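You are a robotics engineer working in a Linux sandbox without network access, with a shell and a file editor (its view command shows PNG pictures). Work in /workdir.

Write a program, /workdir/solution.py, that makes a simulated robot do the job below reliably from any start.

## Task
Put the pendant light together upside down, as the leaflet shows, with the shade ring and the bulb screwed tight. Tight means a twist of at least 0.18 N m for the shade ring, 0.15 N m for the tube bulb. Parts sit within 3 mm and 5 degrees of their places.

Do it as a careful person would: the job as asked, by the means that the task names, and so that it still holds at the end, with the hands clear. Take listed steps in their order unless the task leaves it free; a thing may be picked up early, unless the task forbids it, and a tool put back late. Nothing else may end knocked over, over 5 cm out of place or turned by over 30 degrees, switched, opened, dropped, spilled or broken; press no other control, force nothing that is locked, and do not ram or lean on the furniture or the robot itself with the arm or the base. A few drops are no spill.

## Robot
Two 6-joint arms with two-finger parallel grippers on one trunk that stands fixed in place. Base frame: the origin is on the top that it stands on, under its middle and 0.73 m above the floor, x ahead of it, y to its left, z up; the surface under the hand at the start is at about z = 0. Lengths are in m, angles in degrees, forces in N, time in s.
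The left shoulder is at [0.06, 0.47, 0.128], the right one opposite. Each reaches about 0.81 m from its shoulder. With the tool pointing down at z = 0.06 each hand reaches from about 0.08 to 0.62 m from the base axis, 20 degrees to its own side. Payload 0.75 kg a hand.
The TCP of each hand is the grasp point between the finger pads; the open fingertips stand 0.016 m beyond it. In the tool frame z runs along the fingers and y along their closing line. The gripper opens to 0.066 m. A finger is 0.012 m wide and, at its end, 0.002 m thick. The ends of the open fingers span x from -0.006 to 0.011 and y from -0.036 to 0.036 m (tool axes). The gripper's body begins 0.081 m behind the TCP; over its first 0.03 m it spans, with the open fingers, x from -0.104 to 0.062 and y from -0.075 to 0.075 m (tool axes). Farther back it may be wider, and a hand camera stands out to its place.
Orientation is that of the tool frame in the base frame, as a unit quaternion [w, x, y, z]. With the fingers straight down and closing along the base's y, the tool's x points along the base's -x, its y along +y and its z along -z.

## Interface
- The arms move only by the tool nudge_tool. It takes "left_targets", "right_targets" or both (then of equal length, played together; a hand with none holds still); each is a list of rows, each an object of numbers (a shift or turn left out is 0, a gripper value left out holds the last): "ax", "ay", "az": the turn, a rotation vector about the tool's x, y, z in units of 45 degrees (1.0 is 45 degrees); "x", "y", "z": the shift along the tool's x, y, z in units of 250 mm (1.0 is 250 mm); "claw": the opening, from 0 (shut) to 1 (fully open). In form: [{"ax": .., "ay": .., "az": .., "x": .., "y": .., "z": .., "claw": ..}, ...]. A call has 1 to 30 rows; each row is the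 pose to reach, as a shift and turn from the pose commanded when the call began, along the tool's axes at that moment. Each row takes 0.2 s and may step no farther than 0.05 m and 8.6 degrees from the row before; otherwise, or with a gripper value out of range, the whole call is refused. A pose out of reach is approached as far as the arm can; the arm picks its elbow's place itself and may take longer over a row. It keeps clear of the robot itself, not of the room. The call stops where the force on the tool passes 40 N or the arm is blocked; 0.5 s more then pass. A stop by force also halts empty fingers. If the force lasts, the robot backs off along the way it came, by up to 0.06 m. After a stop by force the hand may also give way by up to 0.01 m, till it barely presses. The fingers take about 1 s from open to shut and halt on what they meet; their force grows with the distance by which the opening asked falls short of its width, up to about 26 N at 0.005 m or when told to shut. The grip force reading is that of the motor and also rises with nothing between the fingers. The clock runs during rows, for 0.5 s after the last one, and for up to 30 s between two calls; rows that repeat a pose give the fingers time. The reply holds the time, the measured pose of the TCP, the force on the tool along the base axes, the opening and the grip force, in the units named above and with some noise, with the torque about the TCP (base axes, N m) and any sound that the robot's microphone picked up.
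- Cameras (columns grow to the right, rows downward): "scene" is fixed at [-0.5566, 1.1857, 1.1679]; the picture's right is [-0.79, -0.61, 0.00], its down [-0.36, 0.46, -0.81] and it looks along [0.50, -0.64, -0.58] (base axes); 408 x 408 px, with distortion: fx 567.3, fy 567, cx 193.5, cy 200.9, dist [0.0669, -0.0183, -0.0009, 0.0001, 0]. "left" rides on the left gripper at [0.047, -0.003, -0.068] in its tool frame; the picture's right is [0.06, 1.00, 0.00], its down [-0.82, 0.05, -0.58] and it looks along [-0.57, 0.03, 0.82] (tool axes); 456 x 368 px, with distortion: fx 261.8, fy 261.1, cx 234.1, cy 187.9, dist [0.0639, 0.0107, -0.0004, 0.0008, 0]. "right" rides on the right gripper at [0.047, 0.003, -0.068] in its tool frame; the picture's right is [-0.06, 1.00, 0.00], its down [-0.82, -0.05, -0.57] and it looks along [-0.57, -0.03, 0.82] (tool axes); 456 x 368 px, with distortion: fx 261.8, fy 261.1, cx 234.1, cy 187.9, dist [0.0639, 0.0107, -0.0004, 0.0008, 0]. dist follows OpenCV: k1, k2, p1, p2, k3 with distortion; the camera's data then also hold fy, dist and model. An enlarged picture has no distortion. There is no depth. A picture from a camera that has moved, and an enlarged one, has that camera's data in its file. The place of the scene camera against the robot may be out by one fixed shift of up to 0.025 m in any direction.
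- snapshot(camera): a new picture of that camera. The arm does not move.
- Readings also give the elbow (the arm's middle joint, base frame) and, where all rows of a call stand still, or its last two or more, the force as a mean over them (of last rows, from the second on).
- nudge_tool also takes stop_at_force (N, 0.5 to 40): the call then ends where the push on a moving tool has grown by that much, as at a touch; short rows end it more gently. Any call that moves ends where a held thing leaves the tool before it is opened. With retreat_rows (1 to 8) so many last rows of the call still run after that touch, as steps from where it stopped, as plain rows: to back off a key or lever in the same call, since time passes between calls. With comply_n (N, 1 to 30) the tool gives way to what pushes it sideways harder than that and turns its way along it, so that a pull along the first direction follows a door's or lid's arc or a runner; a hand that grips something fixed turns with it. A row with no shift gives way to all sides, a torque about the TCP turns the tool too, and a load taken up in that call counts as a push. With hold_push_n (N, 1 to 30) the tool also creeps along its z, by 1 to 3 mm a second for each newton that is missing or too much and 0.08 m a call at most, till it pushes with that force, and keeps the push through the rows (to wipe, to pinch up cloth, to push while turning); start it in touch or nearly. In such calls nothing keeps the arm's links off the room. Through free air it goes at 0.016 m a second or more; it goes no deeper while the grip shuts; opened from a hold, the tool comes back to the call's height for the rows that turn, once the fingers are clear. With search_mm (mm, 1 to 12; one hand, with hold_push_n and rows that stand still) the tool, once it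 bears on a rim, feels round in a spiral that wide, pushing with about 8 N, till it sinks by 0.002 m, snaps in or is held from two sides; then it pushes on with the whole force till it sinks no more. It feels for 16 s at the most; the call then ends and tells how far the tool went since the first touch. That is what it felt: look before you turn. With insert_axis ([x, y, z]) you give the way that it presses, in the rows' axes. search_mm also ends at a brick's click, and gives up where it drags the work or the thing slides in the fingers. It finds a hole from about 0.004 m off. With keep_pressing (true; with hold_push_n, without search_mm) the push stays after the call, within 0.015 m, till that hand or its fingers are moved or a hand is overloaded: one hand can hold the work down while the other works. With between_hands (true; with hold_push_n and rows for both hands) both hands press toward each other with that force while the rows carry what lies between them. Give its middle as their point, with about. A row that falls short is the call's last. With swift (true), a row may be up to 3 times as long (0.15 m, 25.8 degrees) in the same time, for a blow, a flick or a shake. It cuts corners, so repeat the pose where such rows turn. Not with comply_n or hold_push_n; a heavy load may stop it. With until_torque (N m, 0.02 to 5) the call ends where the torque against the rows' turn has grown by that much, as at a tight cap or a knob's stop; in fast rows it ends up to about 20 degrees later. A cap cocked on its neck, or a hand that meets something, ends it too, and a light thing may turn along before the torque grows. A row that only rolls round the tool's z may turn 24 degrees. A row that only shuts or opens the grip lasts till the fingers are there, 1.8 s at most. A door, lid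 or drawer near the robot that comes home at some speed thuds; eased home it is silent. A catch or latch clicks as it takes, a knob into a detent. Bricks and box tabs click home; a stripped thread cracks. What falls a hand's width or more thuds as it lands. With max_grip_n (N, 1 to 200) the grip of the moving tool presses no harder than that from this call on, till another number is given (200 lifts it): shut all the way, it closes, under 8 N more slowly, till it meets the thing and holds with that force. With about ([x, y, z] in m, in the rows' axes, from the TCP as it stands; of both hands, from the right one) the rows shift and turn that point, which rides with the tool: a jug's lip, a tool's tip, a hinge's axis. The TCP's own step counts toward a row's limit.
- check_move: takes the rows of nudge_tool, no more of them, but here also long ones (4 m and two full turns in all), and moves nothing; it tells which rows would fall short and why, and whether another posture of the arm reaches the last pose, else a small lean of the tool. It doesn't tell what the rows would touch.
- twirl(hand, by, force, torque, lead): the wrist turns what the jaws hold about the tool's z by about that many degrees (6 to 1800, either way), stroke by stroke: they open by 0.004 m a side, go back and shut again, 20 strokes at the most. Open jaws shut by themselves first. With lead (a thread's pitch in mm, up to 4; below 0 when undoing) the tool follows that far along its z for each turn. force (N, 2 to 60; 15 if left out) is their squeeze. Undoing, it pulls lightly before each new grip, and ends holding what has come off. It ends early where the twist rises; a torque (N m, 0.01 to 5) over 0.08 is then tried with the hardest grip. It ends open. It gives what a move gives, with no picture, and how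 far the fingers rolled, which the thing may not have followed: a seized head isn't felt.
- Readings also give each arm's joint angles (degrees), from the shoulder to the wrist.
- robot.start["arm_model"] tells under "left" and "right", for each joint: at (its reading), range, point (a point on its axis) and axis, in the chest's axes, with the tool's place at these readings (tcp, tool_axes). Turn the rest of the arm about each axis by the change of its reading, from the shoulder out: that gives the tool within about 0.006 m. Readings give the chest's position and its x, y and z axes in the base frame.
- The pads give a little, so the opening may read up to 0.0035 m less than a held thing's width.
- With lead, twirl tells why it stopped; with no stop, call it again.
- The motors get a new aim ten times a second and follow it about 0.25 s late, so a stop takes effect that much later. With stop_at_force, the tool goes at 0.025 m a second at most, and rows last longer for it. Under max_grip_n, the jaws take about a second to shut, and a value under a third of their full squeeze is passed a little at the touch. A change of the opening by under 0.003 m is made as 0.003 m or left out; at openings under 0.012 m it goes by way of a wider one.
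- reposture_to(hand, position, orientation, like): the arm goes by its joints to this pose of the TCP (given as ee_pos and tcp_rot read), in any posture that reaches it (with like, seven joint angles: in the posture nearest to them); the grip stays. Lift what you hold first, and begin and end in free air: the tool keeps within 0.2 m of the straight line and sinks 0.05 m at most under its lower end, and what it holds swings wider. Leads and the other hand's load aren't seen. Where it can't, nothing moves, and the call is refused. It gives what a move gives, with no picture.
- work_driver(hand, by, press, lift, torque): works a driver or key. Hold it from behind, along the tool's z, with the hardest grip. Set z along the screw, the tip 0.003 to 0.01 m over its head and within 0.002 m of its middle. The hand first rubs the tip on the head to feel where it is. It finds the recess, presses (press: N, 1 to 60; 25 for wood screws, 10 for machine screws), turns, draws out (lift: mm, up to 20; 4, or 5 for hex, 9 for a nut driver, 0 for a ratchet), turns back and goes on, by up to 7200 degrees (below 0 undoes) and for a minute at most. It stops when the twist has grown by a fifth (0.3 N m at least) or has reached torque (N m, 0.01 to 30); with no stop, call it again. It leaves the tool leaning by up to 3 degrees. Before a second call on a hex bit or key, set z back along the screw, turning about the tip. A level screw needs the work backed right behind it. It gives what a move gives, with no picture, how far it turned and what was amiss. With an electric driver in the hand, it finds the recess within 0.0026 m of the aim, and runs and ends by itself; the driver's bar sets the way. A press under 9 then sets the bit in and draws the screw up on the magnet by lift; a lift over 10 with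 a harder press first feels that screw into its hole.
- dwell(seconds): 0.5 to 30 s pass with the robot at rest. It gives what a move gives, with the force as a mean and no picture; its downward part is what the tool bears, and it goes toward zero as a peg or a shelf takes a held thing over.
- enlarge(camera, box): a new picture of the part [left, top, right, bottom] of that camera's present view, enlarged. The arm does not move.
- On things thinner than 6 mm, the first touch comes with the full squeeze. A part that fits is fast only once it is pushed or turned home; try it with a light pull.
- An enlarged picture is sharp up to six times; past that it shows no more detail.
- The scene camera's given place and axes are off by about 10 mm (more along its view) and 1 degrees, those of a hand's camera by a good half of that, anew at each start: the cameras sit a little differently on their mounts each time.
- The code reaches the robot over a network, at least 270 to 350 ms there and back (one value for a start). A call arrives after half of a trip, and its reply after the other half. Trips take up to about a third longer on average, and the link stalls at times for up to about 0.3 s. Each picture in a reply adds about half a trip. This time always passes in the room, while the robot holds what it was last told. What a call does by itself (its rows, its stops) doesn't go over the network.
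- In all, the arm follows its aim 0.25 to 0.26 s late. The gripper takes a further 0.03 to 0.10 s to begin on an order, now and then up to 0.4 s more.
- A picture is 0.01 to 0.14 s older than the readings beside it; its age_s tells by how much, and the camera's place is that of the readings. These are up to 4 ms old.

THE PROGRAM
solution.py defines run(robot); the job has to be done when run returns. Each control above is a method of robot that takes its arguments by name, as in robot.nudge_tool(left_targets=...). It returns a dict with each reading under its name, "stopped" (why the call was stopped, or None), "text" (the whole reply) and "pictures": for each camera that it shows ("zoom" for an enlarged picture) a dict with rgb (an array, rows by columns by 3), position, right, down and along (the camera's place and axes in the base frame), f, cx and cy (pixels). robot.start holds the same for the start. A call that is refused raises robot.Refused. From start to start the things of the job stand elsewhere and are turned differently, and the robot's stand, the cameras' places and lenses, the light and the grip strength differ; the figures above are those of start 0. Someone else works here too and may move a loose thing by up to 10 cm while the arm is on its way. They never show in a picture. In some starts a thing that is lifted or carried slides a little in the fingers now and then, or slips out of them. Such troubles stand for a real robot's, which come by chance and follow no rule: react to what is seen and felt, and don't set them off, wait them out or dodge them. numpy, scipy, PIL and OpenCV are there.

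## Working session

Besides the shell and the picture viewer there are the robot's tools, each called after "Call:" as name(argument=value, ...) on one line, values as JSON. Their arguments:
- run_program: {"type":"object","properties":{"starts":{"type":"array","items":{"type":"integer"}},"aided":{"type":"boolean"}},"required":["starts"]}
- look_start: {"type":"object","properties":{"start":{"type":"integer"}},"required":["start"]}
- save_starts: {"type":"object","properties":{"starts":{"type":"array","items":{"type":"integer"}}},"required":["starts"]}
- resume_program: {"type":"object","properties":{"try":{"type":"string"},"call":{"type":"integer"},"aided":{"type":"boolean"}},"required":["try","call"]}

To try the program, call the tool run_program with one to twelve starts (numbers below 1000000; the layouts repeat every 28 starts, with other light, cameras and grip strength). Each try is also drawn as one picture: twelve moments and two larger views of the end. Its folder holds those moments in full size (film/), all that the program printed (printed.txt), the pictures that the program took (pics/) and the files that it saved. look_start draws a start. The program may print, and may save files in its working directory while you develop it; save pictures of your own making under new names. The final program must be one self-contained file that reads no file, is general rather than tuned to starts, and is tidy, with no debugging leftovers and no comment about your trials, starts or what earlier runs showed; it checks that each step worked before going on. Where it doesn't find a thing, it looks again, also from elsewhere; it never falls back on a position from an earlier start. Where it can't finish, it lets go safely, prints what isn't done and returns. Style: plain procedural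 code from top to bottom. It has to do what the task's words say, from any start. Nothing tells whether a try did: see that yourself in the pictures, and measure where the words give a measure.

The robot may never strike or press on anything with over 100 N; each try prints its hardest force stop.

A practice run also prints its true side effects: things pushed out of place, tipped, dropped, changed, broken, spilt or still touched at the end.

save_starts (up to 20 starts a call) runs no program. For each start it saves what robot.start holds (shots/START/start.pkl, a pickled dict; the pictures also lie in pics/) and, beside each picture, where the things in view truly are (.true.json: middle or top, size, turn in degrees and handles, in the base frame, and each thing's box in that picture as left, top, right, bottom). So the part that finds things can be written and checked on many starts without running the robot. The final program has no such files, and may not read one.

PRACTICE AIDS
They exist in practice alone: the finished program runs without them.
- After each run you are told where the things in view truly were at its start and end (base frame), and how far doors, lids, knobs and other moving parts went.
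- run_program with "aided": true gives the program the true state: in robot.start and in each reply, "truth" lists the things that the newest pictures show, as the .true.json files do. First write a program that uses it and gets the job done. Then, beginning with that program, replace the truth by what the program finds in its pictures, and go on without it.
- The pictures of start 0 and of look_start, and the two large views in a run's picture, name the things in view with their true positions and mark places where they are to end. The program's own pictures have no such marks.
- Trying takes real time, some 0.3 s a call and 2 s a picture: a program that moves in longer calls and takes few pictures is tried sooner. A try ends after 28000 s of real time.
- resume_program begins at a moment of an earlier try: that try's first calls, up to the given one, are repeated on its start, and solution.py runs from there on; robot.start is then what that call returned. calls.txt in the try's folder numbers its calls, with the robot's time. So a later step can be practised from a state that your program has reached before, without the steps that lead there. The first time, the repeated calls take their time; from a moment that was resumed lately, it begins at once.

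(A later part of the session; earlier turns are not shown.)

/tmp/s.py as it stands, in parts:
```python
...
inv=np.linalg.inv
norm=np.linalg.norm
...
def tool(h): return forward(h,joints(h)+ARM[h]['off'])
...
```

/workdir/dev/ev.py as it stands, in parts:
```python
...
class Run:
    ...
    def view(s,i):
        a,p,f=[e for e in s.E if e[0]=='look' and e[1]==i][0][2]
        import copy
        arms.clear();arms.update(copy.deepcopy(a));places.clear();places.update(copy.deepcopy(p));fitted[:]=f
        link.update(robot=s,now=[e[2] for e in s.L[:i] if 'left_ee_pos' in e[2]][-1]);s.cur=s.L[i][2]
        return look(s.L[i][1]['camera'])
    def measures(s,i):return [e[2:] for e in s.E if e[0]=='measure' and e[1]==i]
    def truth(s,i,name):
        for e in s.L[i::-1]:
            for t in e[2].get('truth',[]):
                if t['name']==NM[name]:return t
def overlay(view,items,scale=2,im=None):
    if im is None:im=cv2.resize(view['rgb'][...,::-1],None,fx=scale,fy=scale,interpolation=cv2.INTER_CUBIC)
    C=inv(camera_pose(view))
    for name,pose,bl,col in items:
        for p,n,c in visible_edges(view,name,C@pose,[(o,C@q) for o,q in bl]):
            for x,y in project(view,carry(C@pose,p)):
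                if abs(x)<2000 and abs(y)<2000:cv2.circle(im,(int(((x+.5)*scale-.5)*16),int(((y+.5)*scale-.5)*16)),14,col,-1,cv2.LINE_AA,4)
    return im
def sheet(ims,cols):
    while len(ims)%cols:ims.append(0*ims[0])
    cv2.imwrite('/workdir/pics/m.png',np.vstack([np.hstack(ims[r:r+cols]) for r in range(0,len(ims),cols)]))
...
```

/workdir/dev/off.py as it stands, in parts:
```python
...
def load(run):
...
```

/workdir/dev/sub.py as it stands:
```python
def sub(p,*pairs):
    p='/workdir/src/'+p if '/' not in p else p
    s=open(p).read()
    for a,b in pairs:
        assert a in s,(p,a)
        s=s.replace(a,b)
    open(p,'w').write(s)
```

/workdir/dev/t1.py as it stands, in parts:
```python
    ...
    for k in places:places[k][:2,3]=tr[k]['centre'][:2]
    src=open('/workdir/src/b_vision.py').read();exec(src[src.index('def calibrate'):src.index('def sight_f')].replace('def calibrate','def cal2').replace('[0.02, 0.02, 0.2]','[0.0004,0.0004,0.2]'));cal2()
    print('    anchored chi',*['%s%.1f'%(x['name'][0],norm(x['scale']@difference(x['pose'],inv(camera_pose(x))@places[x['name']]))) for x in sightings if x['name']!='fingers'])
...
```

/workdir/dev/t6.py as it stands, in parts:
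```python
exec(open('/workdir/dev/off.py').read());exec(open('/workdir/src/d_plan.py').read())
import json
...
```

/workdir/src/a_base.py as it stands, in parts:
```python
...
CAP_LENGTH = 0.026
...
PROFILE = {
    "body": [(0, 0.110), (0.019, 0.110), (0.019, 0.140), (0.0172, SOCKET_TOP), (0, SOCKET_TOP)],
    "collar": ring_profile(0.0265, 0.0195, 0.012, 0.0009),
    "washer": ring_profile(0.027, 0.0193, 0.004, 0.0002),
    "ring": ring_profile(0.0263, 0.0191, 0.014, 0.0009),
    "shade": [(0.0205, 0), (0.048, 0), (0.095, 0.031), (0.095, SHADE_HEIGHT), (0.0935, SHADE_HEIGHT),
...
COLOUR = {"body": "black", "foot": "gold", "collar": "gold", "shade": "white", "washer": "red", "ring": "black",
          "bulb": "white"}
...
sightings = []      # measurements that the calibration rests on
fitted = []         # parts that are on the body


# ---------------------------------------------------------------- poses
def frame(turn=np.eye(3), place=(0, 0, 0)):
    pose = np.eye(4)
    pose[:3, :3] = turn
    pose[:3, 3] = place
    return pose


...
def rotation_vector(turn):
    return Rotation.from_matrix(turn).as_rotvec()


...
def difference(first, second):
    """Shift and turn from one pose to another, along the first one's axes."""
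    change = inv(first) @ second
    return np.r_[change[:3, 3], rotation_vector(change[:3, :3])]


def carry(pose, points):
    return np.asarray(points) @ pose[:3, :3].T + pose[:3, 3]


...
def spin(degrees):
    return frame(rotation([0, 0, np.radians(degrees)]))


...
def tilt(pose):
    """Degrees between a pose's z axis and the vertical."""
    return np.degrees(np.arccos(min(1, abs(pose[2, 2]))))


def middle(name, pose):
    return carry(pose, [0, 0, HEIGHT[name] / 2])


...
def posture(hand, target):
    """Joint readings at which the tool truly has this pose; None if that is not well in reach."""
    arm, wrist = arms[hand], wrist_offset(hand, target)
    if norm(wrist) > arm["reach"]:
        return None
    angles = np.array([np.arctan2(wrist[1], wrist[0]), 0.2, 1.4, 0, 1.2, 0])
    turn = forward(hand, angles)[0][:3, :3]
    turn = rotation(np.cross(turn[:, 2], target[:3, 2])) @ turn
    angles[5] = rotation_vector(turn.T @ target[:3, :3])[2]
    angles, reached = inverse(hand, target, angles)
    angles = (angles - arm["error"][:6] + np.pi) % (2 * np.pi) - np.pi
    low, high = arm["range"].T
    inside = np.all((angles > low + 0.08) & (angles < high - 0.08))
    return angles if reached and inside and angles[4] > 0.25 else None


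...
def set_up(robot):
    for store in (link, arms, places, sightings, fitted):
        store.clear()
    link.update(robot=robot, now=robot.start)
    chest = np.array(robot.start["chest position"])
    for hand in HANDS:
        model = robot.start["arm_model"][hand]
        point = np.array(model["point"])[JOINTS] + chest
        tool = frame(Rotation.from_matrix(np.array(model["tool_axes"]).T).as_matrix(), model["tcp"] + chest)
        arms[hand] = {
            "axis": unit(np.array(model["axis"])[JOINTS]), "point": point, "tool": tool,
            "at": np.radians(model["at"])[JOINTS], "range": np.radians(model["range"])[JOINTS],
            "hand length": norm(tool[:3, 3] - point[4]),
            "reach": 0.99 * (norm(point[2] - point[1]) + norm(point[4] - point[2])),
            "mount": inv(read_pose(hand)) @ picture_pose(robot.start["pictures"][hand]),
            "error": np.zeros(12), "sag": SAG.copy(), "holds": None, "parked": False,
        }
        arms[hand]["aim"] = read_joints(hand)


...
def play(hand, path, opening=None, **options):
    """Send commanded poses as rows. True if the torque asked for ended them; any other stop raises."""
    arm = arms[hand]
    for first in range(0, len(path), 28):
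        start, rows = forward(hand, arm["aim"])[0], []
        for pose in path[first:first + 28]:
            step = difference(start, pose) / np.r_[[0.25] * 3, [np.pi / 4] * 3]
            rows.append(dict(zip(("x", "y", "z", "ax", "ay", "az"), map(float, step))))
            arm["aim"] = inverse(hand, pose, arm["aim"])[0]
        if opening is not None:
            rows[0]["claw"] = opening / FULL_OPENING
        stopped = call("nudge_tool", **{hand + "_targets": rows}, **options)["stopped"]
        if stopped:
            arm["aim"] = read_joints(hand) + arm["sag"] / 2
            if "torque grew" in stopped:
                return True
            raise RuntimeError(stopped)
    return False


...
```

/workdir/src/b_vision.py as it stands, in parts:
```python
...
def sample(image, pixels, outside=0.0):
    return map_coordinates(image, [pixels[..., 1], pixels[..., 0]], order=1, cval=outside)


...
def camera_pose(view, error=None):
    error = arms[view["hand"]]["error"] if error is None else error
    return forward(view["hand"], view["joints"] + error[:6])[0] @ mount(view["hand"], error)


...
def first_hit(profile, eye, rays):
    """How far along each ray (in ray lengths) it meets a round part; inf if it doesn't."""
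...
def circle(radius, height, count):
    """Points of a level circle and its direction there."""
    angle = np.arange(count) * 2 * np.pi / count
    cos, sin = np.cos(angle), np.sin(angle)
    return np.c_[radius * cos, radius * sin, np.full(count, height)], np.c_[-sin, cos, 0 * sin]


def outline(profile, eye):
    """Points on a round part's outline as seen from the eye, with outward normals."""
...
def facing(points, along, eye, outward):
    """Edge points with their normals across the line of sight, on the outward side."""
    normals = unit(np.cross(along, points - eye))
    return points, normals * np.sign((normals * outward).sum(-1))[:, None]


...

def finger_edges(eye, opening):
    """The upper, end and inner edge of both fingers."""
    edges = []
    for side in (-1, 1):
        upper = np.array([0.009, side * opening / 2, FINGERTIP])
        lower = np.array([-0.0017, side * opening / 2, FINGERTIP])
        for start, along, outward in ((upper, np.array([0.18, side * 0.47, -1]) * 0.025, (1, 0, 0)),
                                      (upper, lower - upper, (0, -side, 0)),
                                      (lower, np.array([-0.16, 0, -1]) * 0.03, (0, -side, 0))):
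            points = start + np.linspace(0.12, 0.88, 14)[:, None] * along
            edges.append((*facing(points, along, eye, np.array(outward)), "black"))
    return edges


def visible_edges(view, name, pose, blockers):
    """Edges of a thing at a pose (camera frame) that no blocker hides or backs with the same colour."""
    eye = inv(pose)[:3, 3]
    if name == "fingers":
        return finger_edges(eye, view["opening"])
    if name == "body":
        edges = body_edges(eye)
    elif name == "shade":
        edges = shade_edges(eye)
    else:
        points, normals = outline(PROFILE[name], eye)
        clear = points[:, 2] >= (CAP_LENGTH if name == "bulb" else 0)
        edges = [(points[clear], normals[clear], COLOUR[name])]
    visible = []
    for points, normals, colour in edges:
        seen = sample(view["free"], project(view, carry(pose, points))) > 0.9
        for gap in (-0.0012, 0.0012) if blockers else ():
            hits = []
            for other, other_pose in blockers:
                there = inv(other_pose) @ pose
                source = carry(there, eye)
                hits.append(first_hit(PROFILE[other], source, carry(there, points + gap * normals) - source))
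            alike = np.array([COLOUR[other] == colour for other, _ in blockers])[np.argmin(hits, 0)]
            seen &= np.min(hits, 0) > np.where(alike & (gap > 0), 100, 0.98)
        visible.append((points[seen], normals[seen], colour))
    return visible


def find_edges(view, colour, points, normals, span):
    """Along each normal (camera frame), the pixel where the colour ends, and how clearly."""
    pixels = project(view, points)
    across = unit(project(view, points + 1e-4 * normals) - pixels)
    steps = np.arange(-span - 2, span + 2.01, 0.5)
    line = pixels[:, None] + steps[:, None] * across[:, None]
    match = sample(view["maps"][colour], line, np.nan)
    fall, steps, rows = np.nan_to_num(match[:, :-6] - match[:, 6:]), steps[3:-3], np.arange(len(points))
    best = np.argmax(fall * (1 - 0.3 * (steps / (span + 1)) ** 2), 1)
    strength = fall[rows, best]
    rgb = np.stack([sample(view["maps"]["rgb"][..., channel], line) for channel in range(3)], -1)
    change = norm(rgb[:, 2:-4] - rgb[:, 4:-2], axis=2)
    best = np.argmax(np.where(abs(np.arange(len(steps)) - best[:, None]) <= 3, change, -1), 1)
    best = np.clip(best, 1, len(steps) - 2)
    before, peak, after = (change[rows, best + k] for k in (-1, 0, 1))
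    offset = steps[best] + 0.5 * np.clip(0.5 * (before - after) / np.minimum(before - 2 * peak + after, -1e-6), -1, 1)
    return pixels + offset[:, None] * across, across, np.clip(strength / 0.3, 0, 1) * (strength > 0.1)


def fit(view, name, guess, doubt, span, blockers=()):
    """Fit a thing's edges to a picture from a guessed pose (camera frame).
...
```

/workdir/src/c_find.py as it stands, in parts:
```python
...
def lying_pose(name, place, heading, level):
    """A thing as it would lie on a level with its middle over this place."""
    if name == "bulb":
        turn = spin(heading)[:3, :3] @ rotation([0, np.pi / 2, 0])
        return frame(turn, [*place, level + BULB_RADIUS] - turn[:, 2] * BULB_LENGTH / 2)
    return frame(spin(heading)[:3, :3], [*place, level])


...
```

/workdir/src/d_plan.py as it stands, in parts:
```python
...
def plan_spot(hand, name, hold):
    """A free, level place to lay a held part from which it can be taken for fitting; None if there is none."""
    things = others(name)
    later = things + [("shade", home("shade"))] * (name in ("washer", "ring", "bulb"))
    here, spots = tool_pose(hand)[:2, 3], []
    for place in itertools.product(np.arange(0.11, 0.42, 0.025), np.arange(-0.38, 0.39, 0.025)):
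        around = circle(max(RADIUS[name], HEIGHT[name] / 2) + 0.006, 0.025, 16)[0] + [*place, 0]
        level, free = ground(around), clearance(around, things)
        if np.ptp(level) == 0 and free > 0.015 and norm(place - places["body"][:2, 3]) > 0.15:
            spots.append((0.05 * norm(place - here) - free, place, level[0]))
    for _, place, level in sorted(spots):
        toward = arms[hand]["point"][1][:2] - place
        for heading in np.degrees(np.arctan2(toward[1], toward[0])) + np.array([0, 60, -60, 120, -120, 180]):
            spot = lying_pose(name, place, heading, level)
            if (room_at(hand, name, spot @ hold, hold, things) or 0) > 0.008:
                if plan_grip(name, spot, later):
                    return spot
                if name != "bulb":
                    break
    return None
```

```bash
cd /workdir && cat > /tmp/a.py <<'E'
import pickle,numpy as np
np.set_printoptions(precision=1,suppress=True,linewidth=220)
L=pickle.load(open('runs/025_start12/log.pkl','rb'))
for i in list(range(240,285))+list(range(290,381,10)):
    n,k,r=L[i]
    if 'left_ee_pos' not in r: continue
    rows=k.get('left_targets') or k.get('right_targets')
    last=rows[-1]
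    print(i,round(r['t']),'L' if 'left_targets' in k else 'R',len(rows),np.array([last[c] for c in 'xyz'])*250,np.array([last[c] for c in ('ax','ay','az')])*45,np.array(r['left_ee_pos'])*1000,r['left_joint angles'],r['left_ft_force'],r['left_ft_torque'][2],r['stopped'])
E
python3 /tmp/a.py
```

```text
240 385 R 6 [ -4.3  -1.8 -51.2] [-0.2 -2.3  0.3] [268.5 442.6 306.9] [7.0, -27.9, 0.0, 101.4, 0.6, 103.6, -82.8] [0.6, 0.4, -0.3] 0.03 None
241 386 R 1 [-4.4 -0.7 -9. ] [0.2 1.2 0.4] [268.5 442.6 306.9] [7.0, -27.9, 0.0, 101.4, 0.6, 103.6, -82.8] [-0.1, -0.5, -0.6] 0.02 None
242 390 R 17 [ 400.  -217.7 -194.3] [ -5.8  17.2 -29. ] [268.4 442.6 307. ] [7.0, -27.9, 0.0, 101.4, 0.6, 103.6, -82.8] [0.3, -0.7, 0.2] 0.06 None
243 395 L 18 [-421.1   16.8  110.4] [  1.5  -1.3 -29.7] [293.8  21.8 197.4] [63.0, 29.6, 0.0, 53.2, -1.4, 94.9, 2.4] [-2.5, 6.8, -2.9] -0.06 None
244 396 L 2 [ 5.8 25.   7.6] [ 0.4 -0.2 -0.9] [313.   33.2 182.1] [60.2, 29.6, 0.0, 56.1, -0.7, 92.7, 0.9] [3.4, -7.1, 1.3] 0.03 None
245 399 L 9 [0. 0. 0.] [  -0.    -0.  -160.9] [312.8  33.1 183.1] [60.2, 29.4, 0.0, 56.2, -0.6, 92.5, 160.8] [4.3, -6.3, 2.0] -0.05 None
246 405 L 28 [-0.4  5.3 22.8] [   0.6    0.  -140.3] [310.2  33.6 160.4] [60.5, 29.1, 0.0, 61.1, -0.9, 88.4, -56.9] [3.6, -7.4, 1.4] 0.01 None
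247 409 L 13 [-1.5 -2.  10.6] [  0.3   0.1 102. ] [308.3  33.4 151.3] [60.8, 29.1, 0.0, 62.9, -1.2, 86.7, -158.5] [3.5, -6.3, 1.0] 0.06 None
248 415 L 28 [ 2.2 -4.3 -4.9] [  0.5   0.3 141.2] [308.   33.5 155.2] [60.8, 28.9, 0.0, 62.4, -1.1, 87.2, 58.8] [1.1, -2.0, -0.8] -0.05 None
249 419 L 13 [-2.1  0.9 -2.3] [   0.1    0.1 -101.6] [310.2  35.5 155.5] [60.5, 28.8, 0.0, 62.5, -1.1, 87.4, 159.8] [-1.0, 0.0, -1.7] -0.07 None
250 425 L 28 [1.2 4.  3. ] [  -0.1   -0.  -136.8] [311.   34.8 154.7] [60.5, 28.7, 0.0, 63.0, -1.2, 86.5, -61.7] [3.5, -6.6, 0.8] 0.06 None
251 428 L 12 [-1.5 -0.9  1.3] [ 0.1 -0.  95.7] [308.8  35.  154.4] [60.7, 28.6, 0.0, 63.1, -1.1, 86.7, -157.3] [-0.9, 0.8, -1.5] 0.04 None
252 429 L 1 [ 1.3 -0.4 -0. ] [0.1 0.4 0. ] [309.9  33.1 154.8] [60.8, 28.6, 0.0, 63.1, -1.4, 86.2, -157.5] [2.7, -3.4, 0.1] 0.06 None
253 430 L 1 [-0.7 -1.2 -0. ] [ 0.3 -0.2  0. ] [309.8  33.1 154.4] [60.8, 28.6, 0.0, 63.2, -1.4, 86.0, -157.6] [3.5, -5.6, 1.0] 0.01 None
254 432 L 1 [-0.6 -1.3 -0. ] [ 0.4 -0.2  0. ] [309.9  35.5 154.1] [60.8, 28.5, 0.0, 63.2, -1.8, 86.6, -157.6] [0.2, -1.4, -1.2] -0.02 None
255 433 L 1 [ 1.2  0.5 -0. ] [-0.1  0.4  0. ] [309.8  35.7 154.2] [60.8, 28.5, 0.0, 63.2, -1.8, 86.7, -157.6] [-0.1, 0.8, -2.1] -0.01 None
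256 434 L 1 [ 1.1  0.5 -0. ] [-0.1  0.3  0. ] [311.1  35.1 155.1] [60.8, 28.5, 0.0, 63.1, -2.0, 86.4, -157.7] [-0.9, 2.1, -2.1] 0.05 None
257 435 L 1 [-0.5  1.3 -0. ] [-0.4 -0.2 -0. ] [310.6  33.7 155.4] [60.8, 28.5, 0.0, 63.1, -1.7, 86.3, -157.7] [1.5, -1.9, -0.5] -0.03 None
258 436 L 1 [-1.2 -0.5 -0. ] [ 0.1 -0.3 -0. ] [310.1  34.1 153. ] [60.8, 28.5, 0.0, 63.5, -1.6, 85.9, -157.7] [2.9, -5.1, 0.7] -0.03 None
259 438 L 1 [-0. -0.  0.] [-0. -0.  0.] [309.6  35.1 153.1] [60.8, 28.5, 0.0, 63.5, -1.6, 86.2, -157.7] [1.0, -2.5, 0.8] 0.09 None
260 439 L 9 [ 0.  -0.   0.6] [-0. -0. 80.] [310.5  35.2 153.2] [60.8, 28.5, 0.0, 63.5, -1.8, 86.1, -174.8] [2.7, -2.0, -0.2] 0.07 None
261 440 L 9 [0.  0.  0.6] [ 0.  0. 80.] [310.5  35.2 153.3] [60.8, 28.5, 0.0, 63.5, -2.0, 86.1, -174.9] [2.8, -2.3, -0.4] 0.06 None
262 441 L 9 [-0.   0.   0.6] [-0. -0. 80.] [310.5  35.2 153.5] [60.9, 28.4, 0.0, 63.5, -2.3, 86.2, -174.9] [0.6, 0.2, -0.8] 0.0 None
263 442 L 9 [0.  0.  0.6] [ 0. -0. 80.] [310.1  35.1 153.7] [61.0, 28.4, 0.0, 63.5, -2.2, 86.2, -175.1] [3.0, -1.7, 0.0] 0.08 None
264 443 L 9 [ 0.  -0.   0.6] [ 0. -0. 80.] [309.9  35.  153.8] [61.0, 28.4, 0.0, 63.5, -2.2, 86.2, -175.1] [3.1, -0.2, -0.1] 0.06 None
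265 444 L 9 [ 0.  -0.   0.6] [-0. -0. 80.] [309.   34.7 153.9] [61.3, 28.4, 0.0, 63.5, -2.6, 86.2, -175.1] [4.2, -0.8, 0.3] 0.02 None
266 445 L 9 [-0.  -0.   0.6] [-0. -0. 80.] [308.7  34.6 154. ] [61.4, 28.4, 0.0, 63.5, -2.8, 86.2, -175.1] [5.0, -0.9, 2.2] 0.04 None
267 446 L 9 [ 0.  -0.   0.6] [-0.  0. 80.] [307.9  34.5 154.5] [61.6, 28.4, 0.0, 63.5, -3.2, 86.4, -175.1] [4.0, 0.2, 1.3] 0.02 None
268 447 L 9 [ 0.  -0.   0.6] [-0.  0. 80.] [307.6  34.3 154.6] [61.7, 28.4, 0.0, 63.5, -3.3, 86.4, -175.2] [3.7, 0.0, 3.8] 0.1 None
269 448 L 9 [0.  0.  0.6] [-0.  0. 80.] [307.1  34.2 154.6] [61.8, 28.3, 0.0, 63.6, -3.4, 86.3, -175.2] [5.3, -3.0, 3.6] 0.08 None
270 450 L 9 [-0.  -0.   0.6] [ 0.  0. 80.] [306.6  33.9 154.8] [61.9, 28.3, 0.0, 63.6, -3.6, 86.2, -175.2] [5.3, -1.6, 3.5] 0.07 None
271 450 L 9 [0.  0.  0.6] [-0.  0. 80.] [305.7  33.5 155.1] [62.2, 28.0, 0.0, 64.0, -4.0, 85.9, -175.2] [5.2, -1.6, 3.3] 0.05 None
272 452 L 9 [0.  0.  0.6] [ 0.  0. 80.] [304.3  33.6 155.5] [62.5, 27.7, 0.0, 64.4, -4.5, 85.7, -175.2] [3.0, 1.5, 1.5] 0.04 None
273 453 L 9 [-0.  -0.   0.6] [-0.  0. 80.] [303.3  33.5 156. ] [62.7, 27.7, 0.0, 64.3, -4.7, 85.8, -175.2] [3.8, 1.4, 4.0] 0.01 None
274 454 L 9 [0.  0.  0.6] [ 0. -0. 80.] [302.7  33.1 156.4] [62.9, 27.7, 0.0, 64.3, -5.0, 85.8, -175.2] [3.7, 1.5, 3.3] 0.0 None
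275 455 L 9 [-0.   0.   0.6] [-0. -0. 80.] [302.1  32.6 156.5] [63.1, 27.7, 0.0, 64.3, -5.3, 85.8, -175.2] [3.4, 1.5, 2.8] 0.02 None
276 456 L 9 [-0.   0.   0.6] [-0. -0. 80.] [301.2  32.1 157.2] [63.4, 27.7, 0.0, 64.3, -5.6, 85.8, -175.3] [4.6, -0.6, 5.3] 0.08 None
277 457 L 9 [0.  0.  0.6] [ 0. -0. 80.] [301.1  32.1 157.2] [63.4, 27.7, 0.0, 64.3, -5.7, 85.8, -175.3] [5.2, -0.2, 4.4] 0.07 None
278 458 L 9 [ 0.  -0.   0.6] [ 0. -0. 80.] [299.8  32.1 157.6] [63.8, 27.4, 0.0, 64.6, -6.2, 85.6, -175.3] [5.9, -0.5, 5.4] 0.09 None
279 459 L 9 [0.  0.  0.6] [ 0.  0. 80.] [299.5  32.1 157.6] [63.8, 27.3, 0.0, 64.8, -6.3, 85.4, -175.3] [6.0, -1.5, 5.9] 0.03 None
280 460 L 9 [-0.   0.   0.6] [ 0. -0. 80.] [298.2  32.1 158.1] [64.1, 26.9, 0.0, 65.5, -6.8, 84.9, -175.3] [5.4, 1.3, 6.0] 0.02 None
281 461 L 9 [0.  0.  0.6] [-0.  0. 80.] [297.9  31.7 158.3] [64.4, 26.9, 0.0, 65.4, -7.1, 85.0, -175.3] [4.2, 4.4, 3.5] 0.02 None
282 462 L 9 [0.  0.  0.6] [ 0. -0. 80.] [296.9  31.5 158.6] [64.6, 26.9, 0.0, 65.4, -7.6, 85.0, -175.3] [6.6, 0.4, 6.5] 0.01 None
283 463 L 9 [ 0.  -0.   0.6] [-0. -0. 80.] [296.7  31.7 158.6] [64.6, 26.8, 0.0, 65.7, -7.6, 84.8, -175.3] [4.8, -0.6, 6.5] 0.07 None
284 464 L 9 [ 0.  -0.   0.6] [ 0. -0. 80.] [295.5  31.3 159. ] [65.0, 26.6, 0.0, 65.9, -8.0, 84.7, -175.3] [5.7, -0.2, 8.6] 0.11 None
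290 471 L 9 [-0.  -0.   0.6] [-0.  0. 80.] [291.6  30.7 160.4] [66.0, 25.9, 0.0, 66.8, -9.6, 84.1, -175.2] [6.1, 2.0, 9.2] 0.08 None
300 481 L 9 [-0.   0.   0.6] [ 0. -0. 80.] [282.9  30.7 162.5] [68.2, 24.6, 0.0, 69.0, -12.8, 83.0, -175.2] [6.4, 5.2, 12.0] 0.02 None
310 492 L 9 [0.  0.  0.6] [-0.  0. 80.] [275.   31.5 163.8] [70.3, 23.0, 0.0, 71.9, -16.0, 81.1, -175.2] [8.0, 5.8, 15.7] 0.13 None
320 502 L 9 [-0.  -0.   0.6] [-0. -0. 80.] [266.7  31.2 165. ] [72.5, 21.4, 0.0, 74.8, -19.4, 79.2, -175.1] [8.5, 4.6, 18.9] 0.14 None
330 513 L 9 [0.  0.  0.6] [-0. -0. 80.] [257.3  30.8 165.6] [74.7, 20.4, 0.0, 77.0, -22.5, 78.0, -175.2] [8.2, 8.3, 20.4] 0.05 None
340 524 L 9 [0.  0.  0.6] [-0. -0. 80.] [244.6  30.4 165.2] [77.6, 19.0, 0.0, 80.1, -26.2, 76.4, -175.1] [7.5, 6.2, 28.9] 0.18 None
350 534 L 9 [-0.   0.   0.6] [ 0. -0. 80.] [227.5  29.  160.4] [80.5, 18.1, 0.0, 83.1, -28.8, 74.9, -175.0] [5.8, 9.0, 26.9] 0.15 None
360 545 L 9 [-0.  -0.   0.6] [-0.  0. 80.] [217.5  28.9 158.1] [83.2, 17.3, 0.0, 86.0, -32.9, 73.3, -174.7] [5.3, 4.5, 30.3] 0.43 None
370 555 L 9 [-0.  -0.   0.6] [ 0. -0. 80.] [206.8  29.4 155.3] [85.8, 16.4, 0.0, 89.3, -37.1, 71.6, -174.7] [5.6, 1.5, 37.2] 0.47 None
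380 567 L 9 [0.  0.  0.6] [-0.  0. 80.] [147.7  29.1 110.2] [92.7, 18.6, 0.0, 94.2, -35.6, 68.9, -176.1] [1.1, -1.5, 0.5] -0.24 stopped in row 2 (left hand): the held thing left the tool; the commanded pose is now the measured one
```

```bash
cd /workdir && grep -n "bulb\|STOP\|TROUBLE" runs/025_start0/trace.txt | tail -32 | cut -c1-200; echo; grep -n "bulb\|STOP\|TROUBLE" runs/025_start2/trace.txt | tail -22 | cut -c1-200; grep -B4 "STOP" runs/025_start9/trace.txt | head -12 | cut -c1-200
```

```text
6: 35   56 found bulb [ 141.  -170.6   33.9] t88 true [ 143 -170   34] t90
16: 52   92 STOP stopped in row 6 (right hand): the held thing left the tool; the commanded pose is now the measured one
18: 52   95 TROUBLE s83 n83 RuntimeError: stopped in row 6 (right hand): the held thing left the tool; the commanded pose is now the measured one ['run', 'fit_part', 'put_on', 'travel', 'rise', 'move'
86:274  461 STOP stopped in row 8 (right hand): the torque grew by the amount asked; the commanded pose is now the measured one
92:287  479 PICK right bulb True
93:290  487   again bulb s100 n111 [ 132.3 -145.    32.1] t88 true [ 135 -143   33] t90
94:292  489   again bulb s98 n107 [ 132.  -145.5   31.5] t88 true [ 135 -143   33] t90
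96:301  502   hold bulb none [40.3 -0.4 51.8] lean -36.4 side 0.3 | [  89.5 -157.7   91.2] t87 true [  90 -160   93] t90
97:305  511   hold bulb none [40.3 -0.4 51.8] lean -36.4 side 0.3 | [  4.    0.8 225.9] t1 true [  3  -2 227] t3
98:307  513   hold bulb none [40.3 -0.4 51.8] lean -36.4 side 0.3 | [  0.8   0.5 215.5] t0 true [ -1  -2 216] t3
101:317  523   hold bulb none [40.3 -0.4 51.8] lean -36.4 side 0.3 | [  1.2   2.3 185.7] t2 true [  0   0 187] t0
110:359  605 STOP stopped in row 8 (right hand): the torque grew by the amount asked; the commanded pose is now the measured one

6: 35   56 found bulb [-136.3  -55.3   35.7] t90 true [-137  -56   34] t90
23: 89  137 PICK right bulb False
24: 92  143   again bulb none [-171.1  -83.4   28.3] t74 true [-171  -84   26] t74
25: 96  150   again bulb s98 n83 [-171.   -83.3   27.7] t74 true [-171  -84   26] t74
26: 98  151   again bulb s100 n85 [-171.1  -83.3   27.5] t74 true [-171  -84   26] t74
28:108  164   hold bulb s91 n53 [-57.2  -0.7  21.9] lean 70.9 side 0.7 | [-173.5  -81.6   88.3] t75 true [-172  -84   89] t75
29:108  164 TROUBLE s91 n53 RuntimeError: there is no free place for the bulb ['run', 'fit_part', 'make_room', 'move_aside', 'lay_down']
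 96  157 PICK left shade True
 99  162   again shade s100 n55 [-73.7 215.3  33.1] t0 true [-70 217  34] t0
101  164   again shade s100 n55 [-74.1 215.4  33.1] t0 true [-70 217  34] t0
105  170   claw left 0 w 0.0024 tcp [-70.  307.4  56.9] true [-70 218  34] t0
107  172 STOP stopped in row 3 (left hand): the held thing left the tool; the commanded pose is now the measured one
--
286  466   claw right 0.063 w 0.0629 tcp [ -0.4   0.6 148.2] true [  0   0 142] t0
292  477   claw right 0 w 0.0524 tcp [ -0.8  -0.9 155.5] true [  0   0 142] t0
297  490   claw right 0.063 w 0.0632 tcp [ -0.3  -2.6 154.1] true [  0   0 140] t0
302  498   claw right 0 w 0.0507 tcp [ -0.1  -1.1 156. ] true [  0   0 140] t0
306  508 STOP stopped in row 5 (right hand): the torque grew by the amount asked; the commanded pose is now the measured one
```

```bash
cd /workdir && grep -A14 "^107" runs/025_start9/trace.txt | cut -c1-170 | head -20; tail -14 runs/025_start9/trace.txt | cut -c1-200; python3 dev/ev.py 3 1.1 025_start0 301 305 307 317 025_start2 108 025_start9 999
```

```text
107  172 STOP stopped in row 3 (left hand): the held thing left the tool; the commanded pose is now the measured one
107  173 TROUBLE s100 n55 RuntimeError: stopped in row 3 (left hand): the held thing left the tool; the commanded pose is now the measured one ['run', 'fit_part', 'pick_u
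115  190   claw left 0.026 w 0.0258 tcp [-111.2  151.4   54.1] true [-73 217  41] t8
117  194 laid [-37.8 203.3  33.5] t0 true [-68 215  34] t0
118  195   claw left 0.066 w 0.066 tcp [-109.3  153.5  186.7] true [-68 215  34] t0
121  204 socket left s74 n41 [-1.1  1.5  1.7]
121  204 PICK left shade True
124  210 TROUBLE none RuntimeError: the shade is no longer there ['run', 'fit_part', 'pick_up', 'look_again']
125  212   claw left 0.066 w 0.066 tcp [-48.7 296.6 114.7] true [-68 215  34] t0
131  221 sought shade [-72.3 217.   31.6] t0 true [-68 215  34] t0
134  228 socket left s74 n40 [-1.1  1.1  1.3]
134  228 PICK left shade True
137  234   again shade s100 n54 [-72.1 213.   33. ] t0 true [-68 215  34] t0
139  235   again shade s100 n55 [-72.  212.9  33. ] t0 true [-68 215  34] t0
145  244   claw left 0 w 0.0041 tcp [-67.8 306.9  56.3] true [-68 217  34] t0
148  248   hold shade s100 n26 [ -0.1 -92.5  48.1] lean -0.5 side -0.4 | [-68.1 212.8  89.5] t1 true [-66 216  91] t2
351  582   again bulb s100 n126 [  -8.4 -370.5   22.7] t89 true [ -15 -368   21] t90
353  584   again bulb s100 n113 [  -8.4 -370.6   22.2] t89 true [ -15 -368   21] t90
358  590   claw right 0 w 0.0401 tcp [  -9.5 -377.7   17.4] true [ -14 -368   21] t90
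361  594   hold bulb none [47.8  0.  49.7] lean -43.5 side -0.1 | [ -14.8 -400.5   74.8] t88 true [ -22 -405   79] t90
366  604   hold bulb none [47.8  0.  49.7] lean -43.5 side -0.1 | [  0.   -0.2 222.3] t0 true [  0  -1 224] t5
368  606   hold bulb none [47.8  0.  49.7] lean -43.5 side -0.1 | [  0.7   2.2 219.4] t1 true [  1   1 220] t4
369  608   lower [  0.7   0.8 211. ] t0 true [  0   0 212] t5
384  623   lowered [  2.5   2.4 186.4] t1 true [  1   1 188] t1 F [-1.8, -3.0, 3.8]
385  623   hold bulb none [47.8  0.  49.7] lean -43.5 side -0.1 | [  2.5   2.4 186.4] t1 true [  1   0 188] t1
386  624   claw right 0.062 w 0.0626 tcp [  1.7   1.7 197.4] true [  0   0 187] t0
388  628 TROUBLE none RuntimeError: the right hand can't reach the place ['run', 'fit_part', 'screw', 'move']
389  629   claw right 0.066 w 0.066 tcp [-33.7 -68.5 202.1] true [  0   0 187] t0
395  635 TROUBLE none RuntimeError: the socket is not in sight ['run', 'fit_part', 'sight_socket']
396  636   claw right 0.066 w 0.066 tcp [-14.1 -23.8 199.2] true [  0   0 187] t0
```

View /workdir/pics/m.png

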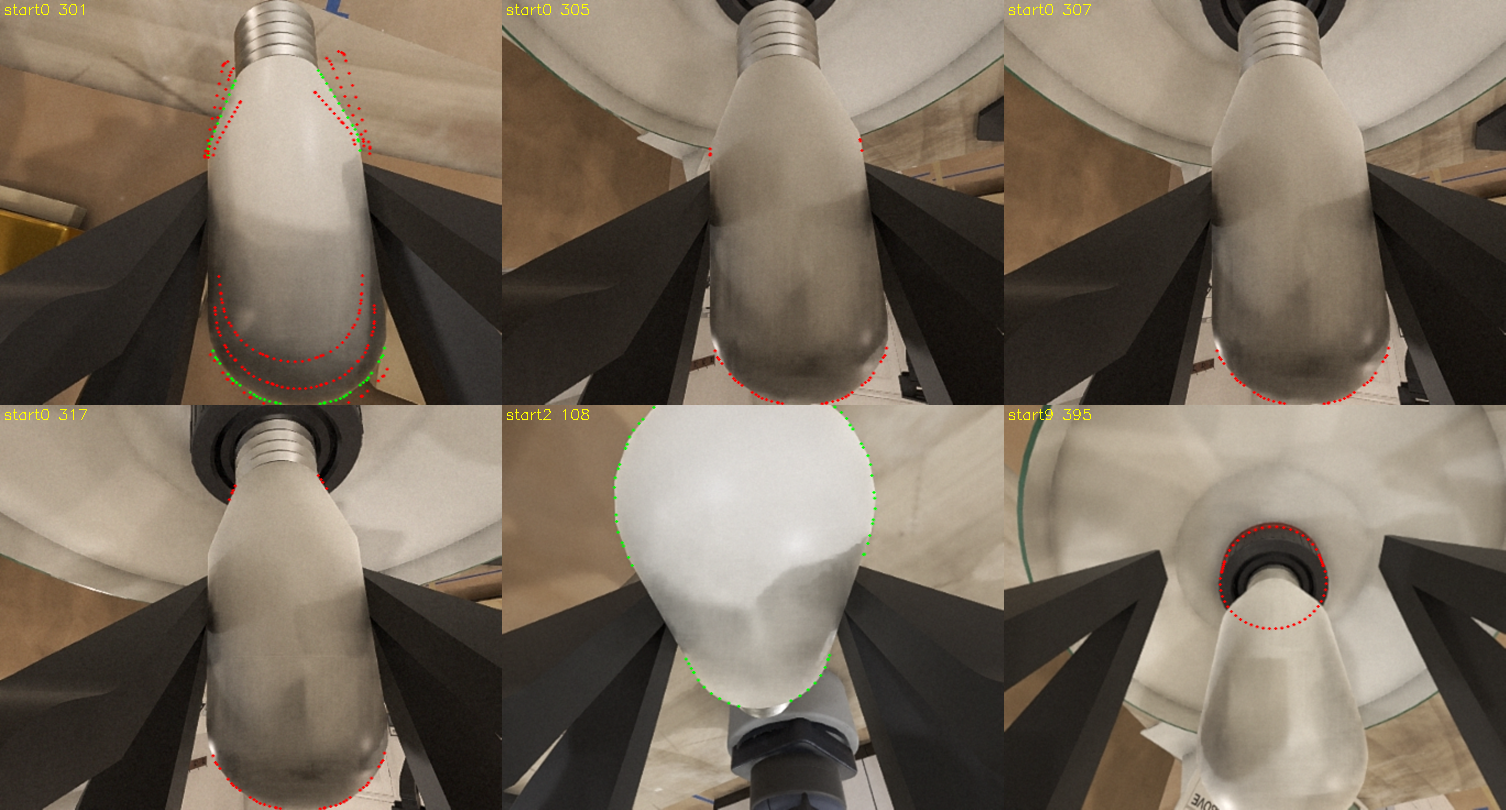

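```bash
cd /workdir && cp -r src src_v1 && cat > /tmp/e.py <<'E'
exec(open('/workdir/dev/sub.py').read())
sub('a_base.py',
("""    angles = np.array([np.arctan2(wrist[1], wrist[0]), 0.2, 1.4, 0, 1.2, 0])""",
 """    angles = np.array([np.arctan2(wrist[1], wrist[0]) * arm["axis"][0][2], 0.2, 1.4, 0, 1.2, 0])"""),
("""    angles[5] = rotation_vector(turn.T @ target[:3, :3])[2]""",
 """    angles[5] = rotation_vector(turn.T @ target[:3, :3])[2] * arm["roll sign"]"""),
("""            "hand length": norm(tool[:3, 3] - point[4]),
""","""            "hand length": norm(tool[:3, 3] - point[4]), "roll sign": np.sign(model["axis"][6] @ tool[:3, 2]),
"""),
("""            if "torque grew" in stopped:
                return True
""","""            if "torque grew" in stopped:
                return True
            if "left the tool" in stopped:
                arm["holds"] = None
"""),
("""fitted = []         # parts that are on the body
""","""fitted = []         # parts that are on the body
tight = []          # parts that are screwed tight
"""),
("(link, arms, places, sightings, fitted)","(link, arms, places, sightings, fitted, tight)"),
)
sub('b_vision.py',
("""def finger_edges(eye, opening):""",'''def bulb_edges(eye):
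    """From afar the glass is white. Close by it is shadowed, so any contrast counts, and the cap shows too."""
    points, normals = outline(PROFILE["bulb"], eye)
    if np.hypot(*eye[:2]) > 0.17 or not 0.04 < eye[2] < 0.2 or far_mode:
        glass = points[:, 2] >= CAP_LENGTH
        return [(points[glass], normals[glass], "white")]
    seam, along = circle(0.0145, CAP_LENGTH, 48)
    seen = first_hit(PROFILE["bulb"], eye, seam - eye) > 0.99
    return [(points, normals, "any"), (*facing(seam[seen], along[seen], eye, np.array([0, 0, -1])), "any")]


def finger_edges(eye, opening):'''),
)
sub('b_vision.py',
('''def bulb_edges(eye):
    """From afar the glass is white. Close by it is shadowed, so any contrast counts, and the cap shows too."""
    points, normals = outline(PROFILE["bulb"], eye)
    if np.hypot(*eye[:2]) > 0.17 or not 0.04 < eye[2] < 0.2 or far_mode:
''','''def bulb_edges(eye, on_bench):
    """On the bench the glass is white. In the hand's shadow or over the shade, any contrast counts."""
    points, normals = outline(PROFILE["bulb"], eye)
    if on_bench:
'''),
("""    else:
        points, normals = outline(PROFILE[name], eye)
        clear = points[:, 2] >= (CAP_LENGTH if name == "bulb" else 0)
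        edges = [(points[clear], normals[clear], COLOUR[name])]
""","""    elif name == "bulb":
        edges = bulb_edges(eye, carry(camera_pose(view), middle(name, pose))[2] < 0.06)
    else:
        edges = [(*outline(PROFILE[name], eye), COLOUR[name])]
"""),
("""    match = sample(view["maps"][colour], line, np.nan)
    fall, steps, rows = np.nan_to_num(match[:, :-6] - match[:, 6:]), steps[3:-3], np.arange(len(points))
""","""    rgb = np.stack([sample(view["maps"]["rgb"][..., channel], line, np.nan) for channel in range(3)], -1)
    if colour == "any":
        fall = 2 * norm(np.log((rgb[:, :-6] + 12) / (rgb[:, 6:] + 12)), axis=2)
    else:
        match = sample(view["maps"][colour], line, np.nan)
        fall = match[:, :-6] - match[:, 6:]
    fall, steps, rows = np.nan_to_num(fall), steps[3:-3], np.arange(len(points))
"""),
("""    rgb = np.stack([sample(view["maps"]["rgb"][..., channel], line) for channel in range(3)], -1)
    change = norm(rgb[:, 2:-4] - rgb[:, 4:-2], axis=2)
""","""    change = np.nan_to_num(norm(rgb[:, 2:-4] - rgb[:, 4:-2], axis=2))
"""),
)
sub('d_plan.py',
("""            spot = lying_pose(name, place, heading, level)
""","""            spot = lying_pose(name, place, heading, level)
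            if (spot @ hold)[2, 2] > 0:
                spot = spot @ spin(180)
"""))
E
python3 /tmp/e.py && cat > dev/t7.py <<'E'
exec(open('/workdir/dev/ev.py').read().split("if __name__")[0])
ims=[]
for run,calls in (('025_start0',(301,305,307,317)),('025_start9',(361,366,368,385))):
    R=Run(run)
    for i in calls:
        v=R.view(i);hand=v['hand']
        m=R.measures(i)[0];name,guess,d,span,bl=m[:5]
        d=np.r_[0.004,0.002,0.004,np.radians([1,4,0.01])]
        out=[]
        for sh in ([0,0,0],[.004,0,0],[-.004,0,0],[0,0,.005],[0,0,-.005]):
            cam=camera_pose(v)
            r=fit(v,name,inv(cam)@guess@frame(place=sh),d,0.004,[(o,inv(cam)@p) for o,p in bl]);W=cam@r['pose']
            dd=difference(guess,W);out.append('s%d n%d %s %.1f'%(r['share']*100,r['count'],dd[[0,2]]*1000,np.degrees(dd[4])))
            if sh==[0,0,0]:ims.append(overlay(v,[(name,W,bl,(0,255,0))],0.9));t=tilt(W)
        print(run,i,'tilt %.1f true %s'%(t,R.truth(i,'bulb')['tilt']),' | '.join(out))
sheet(ims,4)
E
python3 dev/t7.py
```

```text
025_start0 301 tilt 86.0 true 90 s73 n92 [ 1.3 -0.7] -2.4 | s69 n88 [ 1.4 -0.7] -2.6 | s80 n102 [-3.1  0.1] 1.8 | s70 n87 [ 1.1 -0.6] -2.2 | s61 n85 [-1.1 -3.3] 4.2
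025_start0 305 tilt 2.9 true 3 s80 n97 [-3.4  0.5] 3.3 | s80 n97 [-3.4  0.5] 3.2 | s78 n94 [-3.5  0.5] 3.3 | s53 n48 [-1.2  3.4] -2.1 | s44 n56 [ 1.1 -4.8] -0.1
025_start0 307 tilt 3.3 true 3 s76 n93 [-3.5  0.5] 3.3 | s75 n91 [-3.4  0.5] 3.3 | s77 n94 [-3.5  0.5] 3.4 | s53 n46 [-4.9  3.6] 0.8 | s46 n58 [ 1.6 -4.8] -1.1
025_start0 317 tilt 1.7 true 0 s87 n79 [0.2 0. ] -0.2 | s87 n79 [ 0.2 -0. ] -0.3 | s87 n79 [-0.  0.] -0.0 | s53 n37 [-0.8  2.7] -1.5 | s54 n56 [ 4.  -4.4] -0.6
025_start9 361 tilt 88.3 true 90 s89 n94 [-0. -1.] -0.6 | s92 n97 [ 0.1 -1. ] -0.8 | s93 n100 [-0.3 -0.9] -0.3 | s90 n96 [-0.1 -0.9] -0.5 | s62 n65 [ 5.3 -6.2] -2.2
025_start9 366 tilt 2.9 true 5 s75 n81 [-1.  -0.1] 2.9 | s79 n87 [-0.5 -0.3] 2.4 | s78 n87 [-1.6  0. ] 3.5 | s31 n35 [-2.1  4.1] 0.9 | s57 n63 [ 2.4 -2.3] 0.7
025_start9 368 tilt 2.0 true 4 s82 n89 [-0.8 -0.2] 2.7 | s80 n88 [-0.5 -0.2] 2.4 | s79 n86 [-1.5  0. ] 3.5 | s39 n44 [-1.8  3.3] 0.8 | s52 n57 [ 3. -3.] 0.7
025_start9 385 tilt 0.0 true 1 s82 n93 [ 1.3 -0. ] 0.7 | s80 n90 [ 1.5 -0.1] 0.5 | s76 n86 [1. 0.] 1.0 | s45 n50 [0.6 3.3] -1.3 | s51 n55 [ 6.  -3.6] -1.7
```

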